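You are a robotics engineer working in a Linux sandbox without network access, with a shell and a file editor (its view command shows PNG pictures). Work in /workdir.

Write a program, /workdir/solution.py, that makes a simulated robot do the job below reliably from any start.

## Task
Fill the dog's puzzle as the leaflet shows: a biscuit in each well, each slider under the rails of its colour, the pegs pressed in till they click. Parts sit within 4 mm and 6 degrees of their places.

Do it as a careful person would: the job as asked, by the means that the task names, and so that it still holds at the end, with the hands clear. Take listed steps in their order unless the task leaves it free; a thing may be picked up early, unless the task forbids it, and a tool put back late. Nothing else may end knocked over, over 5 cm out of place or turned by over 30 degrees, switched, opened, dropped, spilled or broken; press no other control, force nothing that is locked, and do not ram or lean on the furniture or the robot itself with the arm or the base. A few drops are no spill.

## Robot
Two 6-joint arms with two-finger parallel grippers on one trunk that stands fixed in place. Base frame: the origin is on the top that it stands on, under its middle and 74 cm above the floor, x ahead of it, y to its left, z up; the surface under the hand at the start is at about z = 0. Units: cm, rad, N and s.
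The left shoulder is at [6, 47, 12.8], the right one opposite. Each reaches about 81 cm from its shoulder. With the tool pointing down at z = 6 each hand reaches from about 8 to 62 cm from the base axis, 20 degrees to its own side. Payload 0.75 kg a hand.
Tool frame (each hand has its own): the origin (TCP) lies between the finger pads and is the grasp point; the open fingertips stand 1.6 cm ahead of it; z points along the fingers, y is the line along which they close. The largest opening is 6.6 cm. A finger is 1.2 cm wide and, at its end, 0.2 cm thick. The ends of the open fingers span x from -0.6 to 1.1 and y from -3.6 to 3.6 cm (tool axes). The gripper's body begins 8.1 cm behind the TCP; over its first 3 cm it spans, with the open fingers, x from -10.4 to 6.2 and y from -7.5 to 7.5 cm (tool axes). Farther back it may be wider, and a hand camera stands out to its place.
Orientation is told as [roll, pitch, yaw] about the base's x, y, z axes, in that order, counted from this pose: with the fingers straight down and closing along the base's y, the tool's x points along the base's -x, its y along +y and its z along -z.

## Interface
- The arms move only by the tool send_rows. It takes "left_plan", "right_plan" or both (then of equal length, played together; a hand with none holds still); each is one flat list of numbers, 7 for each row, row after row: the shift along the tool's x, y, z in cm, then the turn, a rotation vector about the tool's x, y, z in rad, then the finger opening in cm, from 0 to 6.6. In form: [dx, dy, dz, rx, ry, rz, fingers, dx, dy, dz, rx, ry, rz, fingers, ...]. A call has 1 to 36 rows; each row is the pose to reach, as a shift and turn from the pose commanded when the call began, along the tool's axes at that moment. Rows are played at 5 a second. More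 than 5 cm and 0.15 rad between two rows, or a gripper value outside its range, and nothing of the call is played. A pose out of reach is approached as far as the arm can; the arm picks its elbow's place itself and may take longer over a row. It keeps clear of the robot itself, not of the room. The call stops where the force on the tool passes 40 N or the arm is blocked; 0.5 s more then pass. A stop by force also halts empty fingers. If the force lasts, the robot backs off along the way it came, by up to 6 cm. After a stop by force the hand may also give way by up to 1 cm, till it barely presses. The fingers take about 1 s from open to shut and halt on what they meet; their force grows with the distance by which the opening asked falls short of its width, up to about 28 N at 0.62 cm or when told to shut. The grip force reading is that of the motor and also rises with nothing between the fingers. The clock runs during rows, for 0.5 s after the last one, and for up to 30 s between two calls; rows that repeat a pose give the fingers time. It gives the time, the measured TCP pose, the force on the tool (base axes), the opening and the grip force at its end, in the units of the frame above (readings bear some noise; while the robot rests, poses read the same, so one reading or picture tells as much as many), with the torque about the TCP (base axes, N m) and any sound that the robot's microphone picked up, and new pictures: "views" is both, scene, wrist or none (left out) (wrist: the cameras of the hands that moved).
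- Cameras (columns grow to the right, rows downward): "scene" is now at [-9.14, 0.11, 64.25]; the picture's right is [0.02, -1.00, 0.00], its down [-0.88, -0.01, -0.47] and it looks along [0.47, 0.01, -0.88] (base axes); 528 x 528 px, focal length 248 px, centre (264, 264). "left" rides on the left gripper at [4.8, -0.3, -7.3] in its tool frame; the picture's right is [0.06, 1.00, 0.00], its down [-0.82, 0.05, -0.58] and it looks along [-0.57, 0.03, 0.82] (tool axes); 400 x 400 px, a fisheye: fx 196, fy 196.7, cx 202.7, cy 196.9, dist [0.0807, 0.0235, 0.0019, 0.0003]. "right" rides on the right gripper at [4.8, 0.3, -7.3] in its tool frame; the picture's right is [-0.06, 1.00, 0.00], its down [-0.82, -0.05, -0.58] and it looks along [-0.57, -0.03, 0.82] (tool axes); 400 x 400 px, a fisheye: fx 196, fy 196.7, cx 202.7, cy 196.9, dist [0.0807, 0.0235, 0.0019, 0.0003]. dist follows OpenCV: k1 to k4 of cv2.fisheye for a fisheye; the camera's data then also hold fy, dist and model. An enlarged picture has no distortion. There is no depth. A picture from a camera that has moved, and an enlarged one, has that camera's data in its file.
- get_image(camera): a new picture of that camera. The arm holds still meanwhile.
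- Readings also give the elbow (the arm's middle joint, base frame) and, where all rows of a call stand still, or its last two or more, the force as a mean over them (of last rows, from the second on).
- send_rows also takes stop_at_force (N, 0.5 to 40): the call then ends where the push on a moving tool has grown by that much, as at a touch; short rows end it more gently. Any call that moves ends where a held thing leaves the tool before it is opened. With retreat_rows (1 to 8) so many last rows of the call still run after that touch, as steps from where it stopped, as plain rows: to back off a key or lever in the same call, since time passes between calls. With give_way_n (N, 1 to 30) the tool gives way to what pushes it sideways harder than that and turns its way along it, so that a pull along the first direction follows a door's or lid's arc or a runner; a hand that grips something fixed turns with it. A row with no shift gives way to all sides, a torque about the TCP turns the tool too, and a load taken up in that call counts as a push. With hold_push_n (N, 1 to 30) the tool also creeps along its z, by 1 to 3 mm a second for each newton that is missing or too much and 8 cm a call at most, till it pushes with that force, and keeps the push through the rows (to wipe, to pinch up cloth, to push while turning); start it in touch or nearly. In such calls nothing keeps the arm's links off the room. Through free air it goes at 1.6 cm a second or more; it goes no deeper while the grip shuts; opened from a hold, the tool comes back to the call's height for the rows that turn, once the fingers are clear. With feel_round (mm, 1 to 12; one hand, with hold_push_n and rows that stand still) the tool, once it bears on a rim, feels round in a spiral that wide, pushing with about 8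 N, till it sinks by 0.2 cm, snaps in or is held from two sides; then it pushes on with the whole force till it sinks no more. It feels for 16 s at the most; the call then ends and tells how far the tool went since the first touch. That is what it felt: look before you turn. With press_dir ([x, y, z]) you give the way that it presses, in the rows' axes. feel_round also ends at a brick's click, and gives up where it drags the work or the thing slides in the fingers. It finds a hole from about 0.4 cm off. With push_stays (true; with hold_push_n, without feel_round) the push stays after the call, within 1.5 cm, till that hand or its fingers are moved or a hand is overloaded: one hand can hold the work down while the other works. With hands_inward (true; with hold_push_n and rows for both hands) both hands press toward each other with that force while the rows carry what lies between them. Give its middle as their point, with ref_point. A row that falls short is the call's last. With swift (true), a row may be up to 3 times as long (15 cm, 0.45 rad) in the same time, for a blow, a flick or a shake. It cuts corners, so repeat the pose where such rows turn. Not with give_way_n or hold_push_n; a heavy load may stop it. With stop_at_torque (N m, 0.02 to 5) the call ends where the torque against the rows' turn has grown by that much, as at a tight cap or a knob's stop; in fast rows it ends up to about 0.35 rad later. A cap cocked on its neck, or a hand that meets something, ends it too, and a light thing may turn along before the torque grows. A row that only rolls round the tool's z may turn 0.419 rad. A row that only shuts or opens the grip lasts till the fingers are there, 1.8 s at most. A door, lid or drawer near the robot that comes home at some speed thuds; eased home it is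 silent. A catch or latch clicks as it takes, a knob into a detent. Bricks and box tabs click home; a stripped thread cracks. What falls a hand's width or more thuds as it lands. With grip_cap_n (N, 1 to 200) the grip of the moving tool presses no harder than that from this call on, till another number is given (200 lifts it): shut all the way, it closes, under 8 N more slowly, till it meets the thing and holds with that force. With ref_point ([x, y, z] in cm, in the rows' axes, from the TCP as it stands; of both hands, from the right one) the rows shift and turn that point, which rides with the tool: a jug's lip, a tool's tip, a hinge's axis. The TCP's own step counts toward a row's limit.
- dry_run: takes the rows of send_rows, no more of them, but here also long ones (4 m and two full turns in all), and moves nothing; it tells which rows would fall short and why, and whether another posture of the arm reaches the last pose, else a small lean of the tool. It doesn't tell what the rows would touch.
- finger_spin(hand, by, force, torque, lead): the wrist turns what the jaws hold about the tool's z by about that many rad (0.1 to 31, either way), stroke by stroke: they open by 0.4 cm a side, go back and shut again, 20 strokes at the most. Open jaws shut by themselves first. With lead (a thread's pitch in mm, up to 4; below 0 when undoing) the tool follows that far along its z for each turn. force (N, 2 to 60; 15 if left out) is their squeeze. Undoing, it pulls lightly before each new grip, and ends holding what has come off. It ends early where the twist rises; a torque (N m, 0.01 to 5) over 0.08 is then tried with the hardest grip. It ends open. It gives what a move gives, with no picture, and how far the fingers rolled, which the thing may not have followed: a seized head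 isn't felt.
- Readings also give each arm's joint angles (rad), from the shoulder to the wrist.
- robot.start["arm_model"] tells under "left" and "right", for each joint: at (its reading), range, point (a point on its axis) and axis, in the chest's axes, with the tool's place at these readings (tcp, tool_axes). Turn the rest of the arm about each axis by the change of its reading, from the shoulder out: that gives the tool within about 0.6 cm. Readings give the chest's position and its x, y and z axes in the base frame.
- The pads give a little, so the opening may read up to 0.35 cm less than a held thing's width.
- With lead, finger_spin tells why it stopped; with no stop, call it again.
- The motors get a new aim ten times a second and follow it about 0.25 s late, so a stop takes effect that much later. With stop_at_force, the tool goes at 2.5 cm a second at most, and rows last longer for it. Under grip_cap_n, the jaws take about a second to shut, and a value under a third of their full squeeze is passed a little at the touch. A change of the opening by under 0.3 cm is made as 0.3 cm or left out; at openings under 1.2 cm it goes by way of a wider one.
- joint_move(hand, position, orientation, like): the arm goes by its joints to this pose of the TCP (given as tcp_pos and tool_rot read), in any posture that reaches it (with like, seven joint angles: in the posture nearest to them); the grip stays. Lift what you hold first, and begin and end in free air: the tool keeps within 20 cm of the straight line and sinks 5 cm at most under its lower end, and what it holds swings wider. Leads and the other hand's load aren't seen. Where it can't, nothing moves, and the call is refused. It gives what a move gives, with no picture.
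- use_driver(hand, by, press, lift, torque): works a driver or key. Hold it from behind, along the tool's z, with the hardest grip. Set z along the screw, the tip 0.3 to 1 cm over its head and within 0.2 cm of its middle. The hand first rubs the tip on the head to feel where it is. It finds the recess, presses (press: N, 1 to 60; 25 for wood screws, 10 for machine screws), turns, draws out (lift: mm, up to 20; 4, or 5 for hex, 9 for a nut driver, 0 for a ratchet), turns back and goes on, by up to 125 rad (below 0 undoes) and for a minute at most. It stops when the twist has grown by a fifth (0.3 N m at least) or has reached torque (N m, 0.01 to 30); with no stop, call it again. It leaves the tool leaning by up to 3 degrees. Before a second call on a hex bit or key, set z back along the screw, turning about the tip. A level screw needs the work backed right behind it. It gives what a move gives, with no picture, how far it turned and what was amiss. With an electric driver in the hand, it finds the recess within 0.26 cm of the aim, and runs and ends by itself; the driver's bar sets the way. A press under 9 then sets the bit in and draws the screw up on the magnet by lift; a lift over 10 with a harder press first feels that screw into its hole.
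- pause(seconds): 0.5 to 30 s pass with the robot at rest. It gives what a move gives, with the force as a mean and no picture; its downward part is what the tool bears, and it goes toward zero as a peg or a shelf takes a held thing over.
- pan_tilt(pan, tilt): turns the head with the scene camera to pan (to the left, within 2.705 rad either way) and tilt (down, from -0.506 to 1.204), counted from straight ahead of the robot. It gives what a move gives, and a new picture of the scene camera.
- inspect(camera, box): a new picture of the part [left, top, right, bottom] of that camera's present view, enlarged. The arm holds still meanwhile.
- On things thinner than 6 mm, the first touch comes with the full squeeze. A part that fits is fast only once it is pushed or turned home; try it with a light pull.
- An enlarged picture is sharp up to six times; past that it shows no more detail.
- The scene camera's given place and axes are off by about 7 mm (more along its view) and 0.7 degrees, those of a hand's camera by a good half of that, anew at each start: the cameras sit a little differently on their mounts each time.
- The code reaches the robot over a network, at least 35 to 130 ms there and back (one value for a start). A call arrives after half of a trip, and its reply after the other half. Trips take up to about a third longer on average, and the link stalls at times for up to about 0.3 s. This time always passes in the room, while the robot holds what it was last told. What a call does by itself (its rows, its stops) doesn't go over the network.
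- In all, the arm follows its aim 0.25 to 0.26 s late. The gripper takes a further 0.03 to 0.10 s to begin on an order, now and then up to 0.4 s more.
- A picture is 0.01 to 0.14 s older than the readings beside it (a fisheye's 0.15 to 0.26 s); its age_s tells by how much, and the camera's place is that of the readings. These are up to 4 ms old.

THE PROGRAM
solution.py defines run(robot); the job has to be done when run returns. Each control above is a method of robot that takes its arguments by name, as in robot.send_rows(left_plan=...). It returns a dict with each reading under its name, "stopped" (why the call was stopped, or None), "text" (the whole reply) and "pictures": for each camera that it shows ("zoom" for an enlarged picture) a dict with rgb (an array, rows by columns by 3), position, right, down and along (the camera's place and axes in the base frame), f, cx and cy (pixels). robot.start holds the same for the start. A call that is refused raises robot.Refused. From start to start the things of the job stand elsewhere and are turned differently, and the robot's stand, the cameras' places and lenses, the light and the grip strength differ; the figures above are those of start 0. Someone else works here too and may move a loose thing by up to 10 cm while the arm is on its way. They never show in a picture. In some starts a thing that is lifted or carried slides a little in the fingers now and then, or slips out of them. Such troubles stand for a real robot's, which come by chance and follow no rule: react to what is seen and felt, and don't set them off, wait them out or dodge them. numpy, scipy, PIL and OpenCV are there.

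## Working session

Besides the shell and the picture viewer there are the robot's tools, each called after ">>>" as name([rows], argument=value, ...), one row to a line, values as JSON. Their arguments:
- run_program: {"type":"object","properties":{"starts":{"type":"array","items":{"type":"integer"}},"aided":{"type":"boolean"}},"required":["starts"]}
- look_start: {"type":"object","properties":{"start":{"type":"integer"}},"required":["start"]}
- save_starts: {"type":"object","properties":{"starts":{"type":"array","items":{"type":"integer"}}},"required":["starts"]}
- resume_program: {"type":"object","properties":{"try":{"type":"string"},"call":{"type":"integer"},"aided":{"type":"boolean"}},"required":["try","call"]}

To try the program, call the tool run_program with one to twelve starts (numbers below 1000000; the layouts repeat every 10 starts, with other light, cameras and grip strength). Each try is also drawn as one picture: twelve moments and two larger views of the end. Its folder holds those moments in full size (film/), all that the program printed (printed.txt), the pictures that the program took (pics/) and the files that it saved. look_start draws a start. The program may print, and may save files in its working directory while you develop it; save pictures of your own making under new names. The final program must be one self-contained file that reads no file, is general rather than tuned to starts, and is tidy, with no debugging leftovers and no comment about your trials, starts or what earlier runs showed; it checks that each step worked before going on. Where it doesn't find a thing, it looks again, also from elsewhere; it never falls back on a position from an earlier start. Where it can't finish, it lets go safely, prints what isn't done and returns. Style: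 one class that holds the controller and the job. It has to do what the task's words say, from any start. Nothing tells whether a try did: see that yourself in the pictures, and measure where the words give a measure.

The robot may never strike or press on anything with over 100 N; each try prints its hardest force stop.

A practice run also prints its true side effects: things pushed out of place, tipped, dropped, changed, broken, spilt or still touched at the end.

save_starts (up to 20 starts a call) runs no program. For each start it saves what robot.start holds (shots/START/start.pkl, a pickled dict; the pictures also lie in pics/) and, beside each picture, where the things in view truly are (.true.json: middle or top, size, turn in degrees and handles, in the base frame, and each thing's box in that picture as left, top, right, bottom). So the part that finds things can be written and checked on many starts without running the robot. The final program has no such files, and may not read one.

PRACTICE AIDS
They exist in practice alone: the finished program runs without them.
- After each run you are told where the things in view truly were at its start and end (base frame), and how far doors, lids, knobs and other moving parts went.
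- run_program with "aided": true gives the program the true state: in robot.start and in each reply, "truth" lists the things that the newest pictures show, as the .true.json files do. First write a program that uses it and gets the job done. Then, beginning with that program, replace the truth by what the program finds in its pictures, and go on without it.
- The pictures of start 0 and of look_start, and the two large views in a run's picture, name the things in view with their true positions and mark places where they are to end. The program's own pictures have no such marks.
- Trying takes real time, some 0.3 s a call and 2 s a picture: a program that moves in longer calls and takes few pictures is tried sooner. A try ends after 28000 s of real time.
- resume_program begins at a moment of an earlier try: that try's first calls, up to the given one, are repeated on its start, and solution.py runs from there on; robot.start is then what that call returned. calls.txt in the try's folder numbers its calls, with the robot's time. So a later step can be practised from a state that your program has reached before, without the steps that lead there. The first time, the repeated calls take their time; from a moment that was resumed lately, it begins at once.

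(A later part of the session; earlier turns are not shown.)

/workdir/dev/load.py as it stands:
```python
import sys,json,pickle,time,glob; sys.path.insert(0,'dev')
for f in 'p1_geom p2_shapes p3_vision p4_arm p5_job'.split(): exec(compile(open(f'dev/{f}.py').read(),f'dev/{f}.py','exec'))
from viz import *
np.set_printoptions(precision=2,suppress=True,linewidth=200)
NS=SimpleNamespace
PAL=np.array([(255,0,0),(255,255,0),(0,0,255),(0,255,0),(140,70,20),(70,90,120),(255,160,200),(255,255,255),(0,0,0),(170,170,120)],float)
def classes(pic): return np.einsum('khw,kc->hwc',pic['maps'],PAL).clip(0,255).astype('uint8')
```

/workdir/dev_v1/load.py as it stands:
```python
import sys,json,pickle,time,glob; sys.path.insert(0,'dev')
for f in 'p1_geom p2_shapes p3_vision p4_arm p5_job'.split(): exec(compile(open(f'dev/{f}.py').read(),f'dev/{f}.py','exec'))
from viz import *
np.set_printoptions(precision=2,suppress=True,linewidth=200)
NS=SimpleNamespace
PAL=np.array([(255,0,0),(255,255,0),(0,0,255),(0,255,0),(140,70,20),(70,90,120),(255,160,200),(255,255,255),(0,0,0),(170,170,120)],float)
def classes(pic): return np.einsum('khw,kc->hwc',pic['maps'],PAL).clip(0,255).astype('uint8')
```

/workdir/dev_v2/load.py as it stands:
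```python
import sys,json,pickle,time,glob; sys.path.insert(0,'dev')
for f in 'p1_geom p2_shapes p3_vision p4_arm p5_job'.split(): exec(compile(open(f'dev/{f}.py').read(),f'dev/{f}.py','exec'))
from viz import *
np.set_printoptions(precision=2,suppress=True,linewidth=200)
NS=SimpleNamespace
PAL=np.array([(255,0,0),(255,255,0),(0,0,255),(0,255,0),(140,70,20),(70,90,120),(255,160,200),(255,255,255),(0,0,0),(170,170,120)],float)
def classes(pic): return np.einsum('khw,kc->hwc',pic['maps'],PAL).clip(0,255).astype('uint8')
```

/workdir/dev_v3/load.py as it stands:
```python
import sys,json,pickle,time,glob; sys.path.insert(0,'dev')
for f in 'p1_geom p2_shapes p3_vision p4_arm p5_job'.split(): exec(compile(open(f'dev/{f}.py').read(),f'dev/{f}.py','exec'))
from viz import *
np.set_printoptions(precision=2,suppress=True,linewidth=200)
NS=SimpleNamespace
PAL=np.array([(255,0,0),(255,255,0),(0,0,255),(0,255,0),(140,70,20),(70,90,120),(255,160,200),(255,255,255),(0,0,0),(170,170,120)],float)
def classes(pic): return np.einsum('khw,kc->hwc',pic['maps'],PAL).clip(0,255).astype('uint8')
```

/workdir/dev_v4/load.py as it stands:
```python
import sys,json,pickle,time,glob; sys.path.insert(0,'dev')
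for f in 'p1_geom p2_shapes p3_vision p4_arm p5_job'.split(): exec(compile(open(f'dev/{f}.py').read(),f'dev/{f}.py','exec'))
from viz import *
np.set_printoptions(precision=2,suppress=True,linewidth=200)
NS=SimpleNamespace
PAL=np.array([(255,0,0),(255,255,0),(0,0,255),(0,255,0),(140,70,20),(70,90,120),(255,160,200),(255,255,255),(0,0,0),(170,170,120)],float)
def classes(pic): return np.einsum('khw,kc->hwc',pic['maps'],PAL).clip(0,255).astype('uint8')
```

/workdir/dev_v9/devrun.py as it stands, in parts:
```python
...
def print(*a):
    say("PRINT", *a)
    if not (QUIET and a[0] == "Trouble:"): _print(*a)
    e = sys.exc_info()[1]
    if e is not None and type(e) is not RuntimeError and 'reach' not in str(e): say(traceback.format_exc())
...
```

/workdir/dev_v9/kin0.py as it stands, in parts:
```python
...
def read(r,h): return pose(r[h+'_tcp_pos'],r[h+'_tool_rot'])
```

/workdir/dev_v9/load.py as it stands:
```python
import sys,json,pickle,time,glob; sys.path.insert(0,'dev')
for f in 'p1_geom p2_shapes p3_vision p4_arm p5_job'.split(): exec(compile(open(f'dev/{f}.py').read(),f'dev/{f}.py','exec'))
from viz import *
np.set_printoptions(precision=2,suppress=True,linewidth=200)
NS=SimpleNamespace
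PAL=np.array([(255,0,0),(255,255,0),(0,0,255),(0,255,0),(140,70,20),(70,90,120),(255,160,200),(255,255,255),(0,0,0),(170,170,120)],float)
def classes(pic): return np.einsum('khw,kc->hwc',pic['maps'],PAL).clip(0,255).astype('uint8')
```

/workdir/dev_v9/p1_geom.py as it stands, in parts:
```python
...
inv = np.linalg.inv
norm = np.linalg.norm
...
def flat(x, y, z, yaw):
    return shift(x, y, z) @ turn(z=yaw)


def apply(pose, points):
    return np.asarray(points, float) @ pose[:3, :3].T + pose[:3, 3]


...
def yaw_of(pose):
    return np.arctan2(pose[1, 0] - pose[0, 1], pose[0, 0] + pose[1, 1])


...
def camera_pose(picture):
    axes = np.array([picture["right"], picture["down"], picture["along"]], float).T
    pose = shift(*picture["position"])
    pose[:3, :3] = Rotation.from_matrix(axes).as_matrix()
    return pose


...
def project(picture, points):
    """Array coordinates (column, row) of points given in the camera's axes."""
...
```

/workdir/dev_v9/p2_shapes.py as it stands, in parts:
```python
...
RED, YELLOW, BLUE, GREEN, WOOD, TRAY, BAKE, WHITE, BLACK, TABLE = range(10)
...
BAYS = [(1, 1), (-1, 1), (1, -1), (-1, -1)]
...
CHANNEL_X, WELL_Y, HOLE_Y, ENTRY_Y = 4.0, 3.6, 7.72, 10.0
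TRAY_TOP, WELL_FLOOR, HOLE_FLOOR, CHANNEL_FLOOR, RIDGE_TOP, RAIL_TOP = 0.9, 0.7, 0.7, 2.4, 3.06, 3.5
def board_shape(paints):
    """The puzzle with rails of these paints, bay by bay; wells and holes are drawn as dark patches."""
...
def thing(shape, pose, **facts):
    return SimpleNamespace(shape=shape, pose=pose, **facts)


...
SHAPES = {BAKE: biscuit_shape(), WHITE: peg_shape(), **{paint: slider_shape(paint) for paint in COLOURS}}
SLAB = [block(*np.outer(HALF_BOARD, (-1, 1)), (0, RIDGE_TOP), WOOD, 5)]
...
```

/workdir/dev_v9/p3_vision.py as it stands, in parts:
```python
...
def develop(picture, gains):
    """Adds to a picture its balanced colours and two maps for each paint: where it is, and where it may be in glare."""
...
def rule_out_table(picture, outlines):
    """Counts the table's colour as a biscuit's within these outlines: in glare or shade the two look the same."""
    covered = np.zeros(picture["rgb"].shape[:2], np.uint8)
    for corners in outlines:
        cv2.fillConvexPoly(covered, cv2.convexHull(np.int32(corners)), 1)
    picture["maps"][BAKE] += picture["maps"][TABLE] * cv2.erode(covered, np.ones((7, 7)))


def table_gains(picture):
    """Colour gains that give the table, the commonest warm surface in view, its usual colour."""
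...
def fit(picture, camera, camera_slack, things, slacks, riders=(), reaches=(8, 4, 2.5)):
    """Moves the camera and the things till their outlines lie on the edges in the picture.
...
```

View /workdir/runs/041_start271823/film.png

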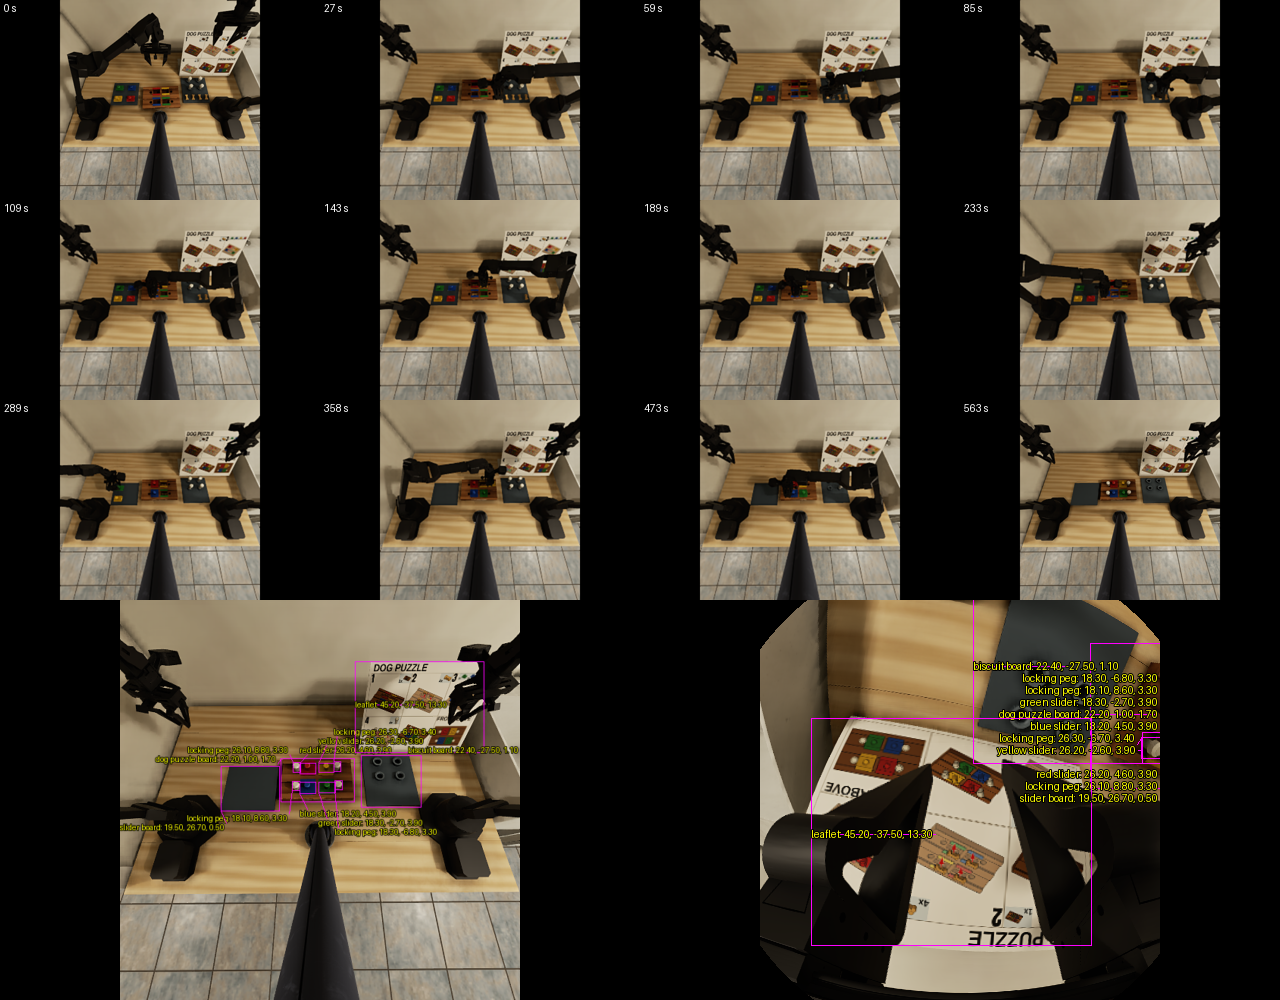

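```bash
cd /workdir && cat > /tmp/mont.py <<'E'
import glob,cv2,numpy as np,json
runs=sorted(glob.glob('runs/041_*'),key=lambda r:int(r.split('start')[1]))
B={20010:(20.4,-.2),30121:(20.7,1.4),40232:(25.3,.9),50343:(15.8,-.6),60454:(25.3,0),70565:(19.7,.7),80676:(20.1,.4),90787:(25.1,2.1),100898:(21.3,.8),110909:(22.5,-4.9),271823:(22.2,1),314157:(25.1,2.2)}
for name,idx in (('bis',-3),('end',-1)):
    T=[]
    for r in runs:
        z=sorted(glob.glob(r+'/pics/*_zoom.png')); g=[z[i:i+3] for i in range(0,len(z),3)][idx]
        im=np.hstack([cv2.imread(f) for f in g]); c=json.load(open(g[0][:-3]+'json')); c=c.get('camera',c)
        n=int(r.split('start')[1]); p=np.array([*B[n],2.5])-c['position']; d=p@np.array(c['along'])
        u=int(c['cx']+c['f']*(p@np.array(c['right']))/d); v=int(c['cy']+c['f']*(p@np.array(c['down']))/d)
        h=int(c['f']*13/d); t=cv2.getRectSubPix(im,(2*h,int(1.5*h)),(u,v)); t=cv2.resize(t,(360,270),interpolation=cv2.INTER_CUBIC)
        t=(255*(t/255.)**.7).astype('uint8'); cv2.putText(t,str(n),(4,16),0,.55,(255,255,255),2); T.append(t)
    cv2.imwrite(f'/tmp/{name}.png',np.vstack([np.hstack(T[i:i+4]) for i in (0,4,8)]))
E
python /tmp/mont.py; cat > /tmp/chk.py <<'E'
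import numpy as np
D={20010:((20.4,-0.2,-83),[(23.9,3.8),(24.8,-3.4),(16.0,2.9),(16.7,-4.3)],[(23.4,7.9),(25.2,-7.4),(15.5,7.0),(17.3,-8.3)]),
30121:((20.7,1.4,-85),[(24.4,5.3),(25.0,-1.9),(16.4,4.6),(17.0,-2.6)],[(23.9,9.4),(25.3,-6.0),(16.0,8.7),(17.4,-6.7)]),
40232:((25.3,.9,-96),[(29.6,4.0),(28.8,-3.1),(21.7,4.9),(20.9,-2.3)],[(30.1,8.1),(28.4,-7.2),(22.1,9.0),(20.4,-6.3)]),
50343:((15.8,-.6,-89),[(19.7,3.0),(19.8,-4.2),(11.8,2.9),(11.9,-4.3)],[(19.6,7.2),(19.9,-8.3),(11.6,7.0),(12.0,-8.4)]),
60454:((25.3,0,-95),[(29.6,3.3),(28.9,-3.9),(21.6,4.0),(20.9,-3.2)],[(29.9,7.3),(28.5,-8.0),(21.9,8.0),(20.6,-7.3)]),
70565:((19.7,.7,-88),[(23.6,4.5),(23.8,-2.7),(15.7,4.2),(15.9,-3.0)],[(23.5,8.6),(24.0,-6.8),(15.5,8.3),(16.0,-7.1)]),
80676:((20.1,.4,-80),[(23.4,4.6),(24.6,-2.5),(15.6,3.3),(16.7,-3.9)],[(22.7,8.6),(25.3,-6.5),(14.9,7.3),(17.4,-7.9)]),
90787:((25.1,2.1,-89),[(29.1,5.7),(29.1,-1.5),(21.1,5.6),(21.1,-1.6)],[(29.0,9.8),(29.2,-5.6),(21.0,9.7),(21.2,-5.7)]),
100898:((21.3,.8,-96),[(25.7,4.0),(25.0,-3.2),(17.8,4.8),(16.9,-2.3)],[(26.1,8.1),(24.5,-7.3),(18.2,9.0),(16.6,-6.4)]),
110909:((22.5,-4.9,-95),[(26.8,-1.6),(26.2,-8.8),(18.9,-1.0),(18.2,-8.1)],[(27.1,2.5),(25.9,-12.9),(19.2,3.1),(17.9,-12.3)]),
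271823:((22.2,1.0,-89),[(26.2,4.6),(26.2,-2.6),(18.2,4.5),(18.3,-2.7)],[(26.1,8.8),(26.3,-6.7),(18.1,8.6),(18.3,-6.8)]),
314157:((25.1,2.2,-90),[(29.0,5.8),(29.0,-1.4),(21.1,5.8),(21.1,-1.4)],[(29.1,9.9),(29.0,-5.5),(21.1,9.9),(21.1,-5.5)])}
for n,((x,y,a),S,P) in D.items():
    a=np.radians(a+90); R=np.array([[np.cos(a),-np.sin(a)],[np.sin(a),np.cos(a)]])
    print(n,*['%s worst %.1f mm'%(k,10*np.linalg.norm(np.abs((np.array(Q)-(x,y))@R)-(4,w),axis=1).max()) for k,Q,w in (('sliders',S,3.6),('pegs',P,7.72))])
E
python /tmp/chk.py
```

```text
20010 sliders worst 1.7 mm pegs worst 1.1 mm
30121 sliders worst 0.7 mm pegs worst 1.2 mm
40232 sliders worst 1.0 mm pegs worst 1.3 mm
50343 sliders worst 0.9 mm pegs worst 0.8 mm
60454 sliders worst 1.1 mm pegs worst 1.2 mm
70565 sliders worst 1.3 mm pegs worst 0.8 mm
80676 sliders worst 1.0 mm pegs worst 1.0 mm
90787 sliders worst 0.9 mm pegs worst 1.0 mm
100898 sliders worst 1.0 mm pegs worst 1.3 mm
110909 sliders worst 0.8 mm pegs worst 1.0 mm
271823 sliders worst 0.9 mm pegs worst 0.6 mm
314157 sliders worst 1.0 mm pegs worst 1.0 mm
```

View /tmp/bis.png

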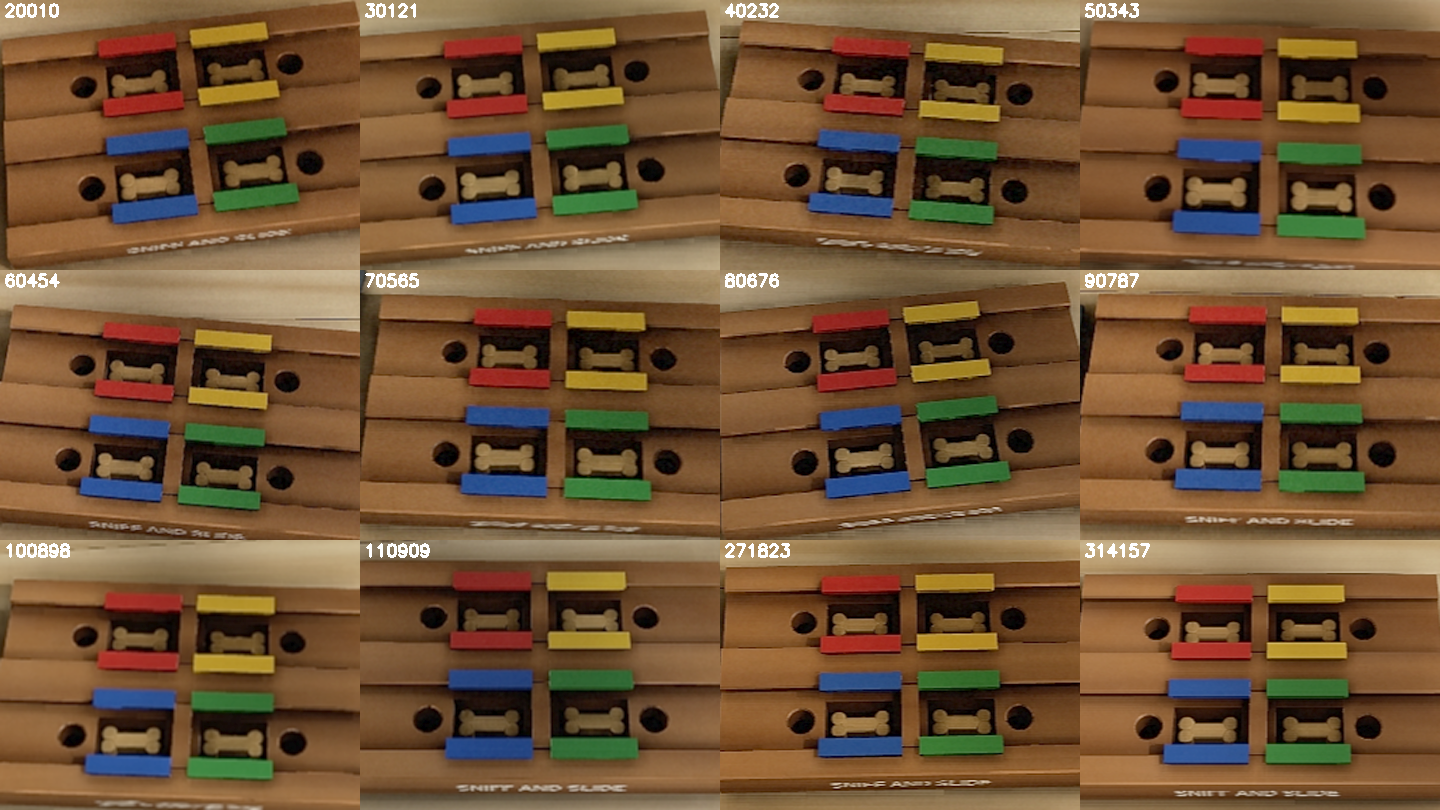

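View /tmp/end.png

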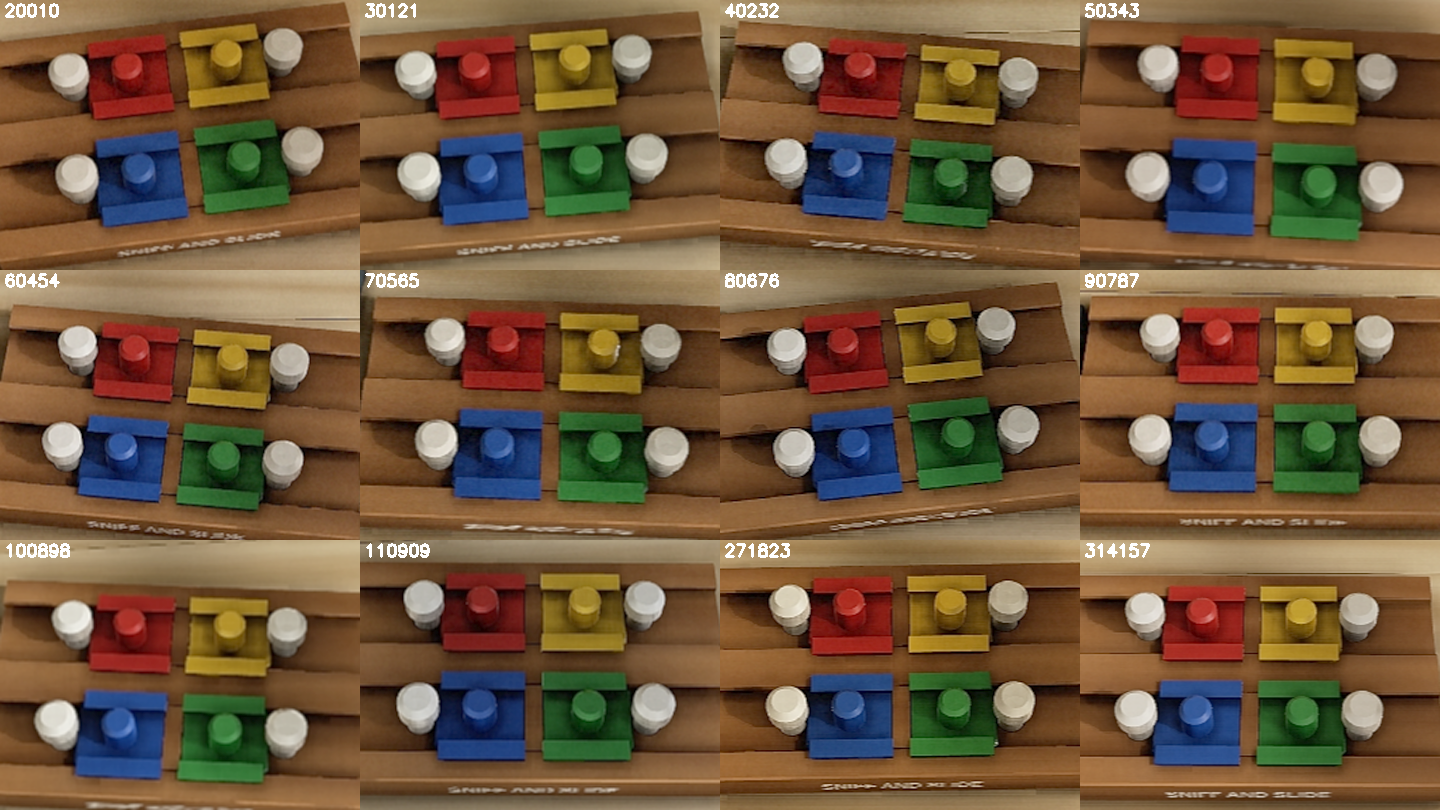

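```bash
cd /workdir && cat > /tmp/b.py <<'E'
exec(open('dev/load.py').read())
runs=sorted(glob.glob('runs/041_*'),key=lambda r:int(r.split('start')[1]))
B={20010:(20.4,-.2,7),30121:(20.7,1.0,5),40232:(25.3,.7,-6),50343:(15.8,-.8,1),60454:(25.3,0,-5),70565:(19.9,.5,2),80676:(20.1,0,9),90787:(25.1,1.9,0),100898:(21.4,.5,-6),110909:(22.6,-5.2,-4),271823:(22.2,.8,1),314157:(25.1,1.9,0)}
for r in runs:
    n=int(r.split('start')[1]); z=sorted(glob.glob(r+'/pics/*_zoom.png')); g=[z[i:i+3] for i in range(0,len(z),3)][-3]
    c=json.load(open(g[0][:-3]+'json')); c=c.get('camera',c)
    p=dict(c,rgb=np.hstack([cv2.imread(f)[...,::-1] for f in g])); p=develop(p,table_gains(p)); cam=camera_pose(p)
    paints=[RED,BLUE,YELLOW,GREEN]
    f=max((fit(p,cam,[.7,.7,1,.012,.012,.012],[thing(board_shape(paints),flat(B[n][0]+dx,B[n][1]+dy,0,np.radians(B[n][2])))],[(2,2,0,0,0,.1)],(),(16,10,5,2.5)) for dx in (-1,0,1) for dy in (-1,0,1)),key=lambda f:f.share[0])
    cam,bp=f.camera,f.poses[0]; rule_out_table(p,[project(p,apply(inv(cam)@bp,SLAB[0].corners))])
    blind=[thing([b for b in board_shape(paints) if b.paint!=BLACK],inv(cam)@bp)]; out=[]
    for side,end in BAYS:
        seat=bp@flat(side*4,end*WELL_Y,WELL_FLOOR,np.pi/2)
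        q=fit(p,cam,[0]*6,[thing(SHAPES[BAKE],seat)],[(.6,.6,0,0,0,.2)],blind,(8,4,2.5)); d=inv(seat)@q.poses[0]
        out.append(f'{10*norm(d[:2,3]):.1f}mm {np.degrees(yaw_of(d)):+.1f}d ({q.share[0]:.2f})')
    print(n,f'board {f.share[0]:.2f}',' | '.join(out))
T=[]
for n in (20010,314157):
    z=sorted(glob.glob(f'runs/041_start{n}/pics/*_zoom.png')); G=[z[i:i+3] for i in range(0,len(z),3)]
    k=int(G[1][0].split('/')[-1][:3]); w=[f for f in sorted(glob.glob(f'runs/041_start{n}/pics/*_right.png')) if int(f.split('/')[-1][:3])<k][-2:]
    row=[np.hstack([cv2.imread(f) for f in g]) for g in G[:2]]; row=[cv2.resize(i[:,int(i.shape[1]*.5):int(i.shape[1]*.5)+i.shape[0]],(360,360)) for i in row]
    T.append(np.hstack([row[0]]+[cv2.resize(cv2.imread(f),(360,360)) for f in w]+[row[1]]))
cv2.imwrite('/tmp/m.png',np.vstack(T))
E
python /tmp/b.py
```

```text
20010 board 0.79 0.6mm -0.0d (0.82) | 0.8mm -0.1d (0.89) | 0.6mm -0.4d (0.83) | 1.1mm +0.8d (0.82)
30121 board 0.79 1.2mm -0.5d (0.84) | 0.8mm -0.9d (0.81) | 0.6mm +0.9d (0.87) | 0.3mm -0.1d (0.79)
40232 board 0.78 1.2mm -0.2d (0.92) | 0.9mm -0.3d (0.88) | 1.7mm -0.4d (0.85) | 0.7mm +0.6d (0.86)
50343 board 0.81 0.7mm +0.7d (0.92) | 0.3mm +0.6d (0.88) | 0.8mm +0.5d (0.84) | 0.8mm +0.2d (0.85)
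60454 board 0.80 0.5mm -0.0d (0.88) | 0.7mm +0.2d (0.89) | 1.3mm -0.1d (0.82) | 0.7mm -0.1d (0.87)
70565 board 0.78 0.5mm +1.1d (0.88) | 0.9mm +0.2d (0.81) | 0.4mm -0.1d (0.83) | 0.8mm +0.7d (0.90)
80676 board 0.77 0.4mm +0.5d (0.84) | 1.8mm +0.1d (0.89) | 0.3mm -0.2d (0.89) | 0.3mm +0.3d (0.86)
90787 board 0.82 1.4mm +0.1d (0.88) | 1.0mm -0.1d (0.86) | 0.3mm -0.5d (0.85) | 0.5mm +0.9d (0.82)
100898 board 0.80 1.0mm +0.0d (0.90) | 0.3mm +0.2d (0.91) | 1.1mm +0.1d (0.90) | 0.3mm +0.3d (0.85)
110909 board 0.82 1.6mm -0.1d (0.87) | 1.6mm -0.4d (0.84) | 1.2mm -0.3d (0.85) | 0.7mm -0.6d (0.81)
271823 board 0.77 0.3mm -0.3d (0.86) | 1.3mm +0.2d (0.82) | 1.2mm +0.3d (0.84) | 1.0mm -0.4d (0.87)
314157 board 0.89 1.2mm -0.3d (0.85) | 0.9mm -0.1d (0.80) | 1.0mm -0.0d (0.87) | 2.2mm -0.0d (0.87)
```

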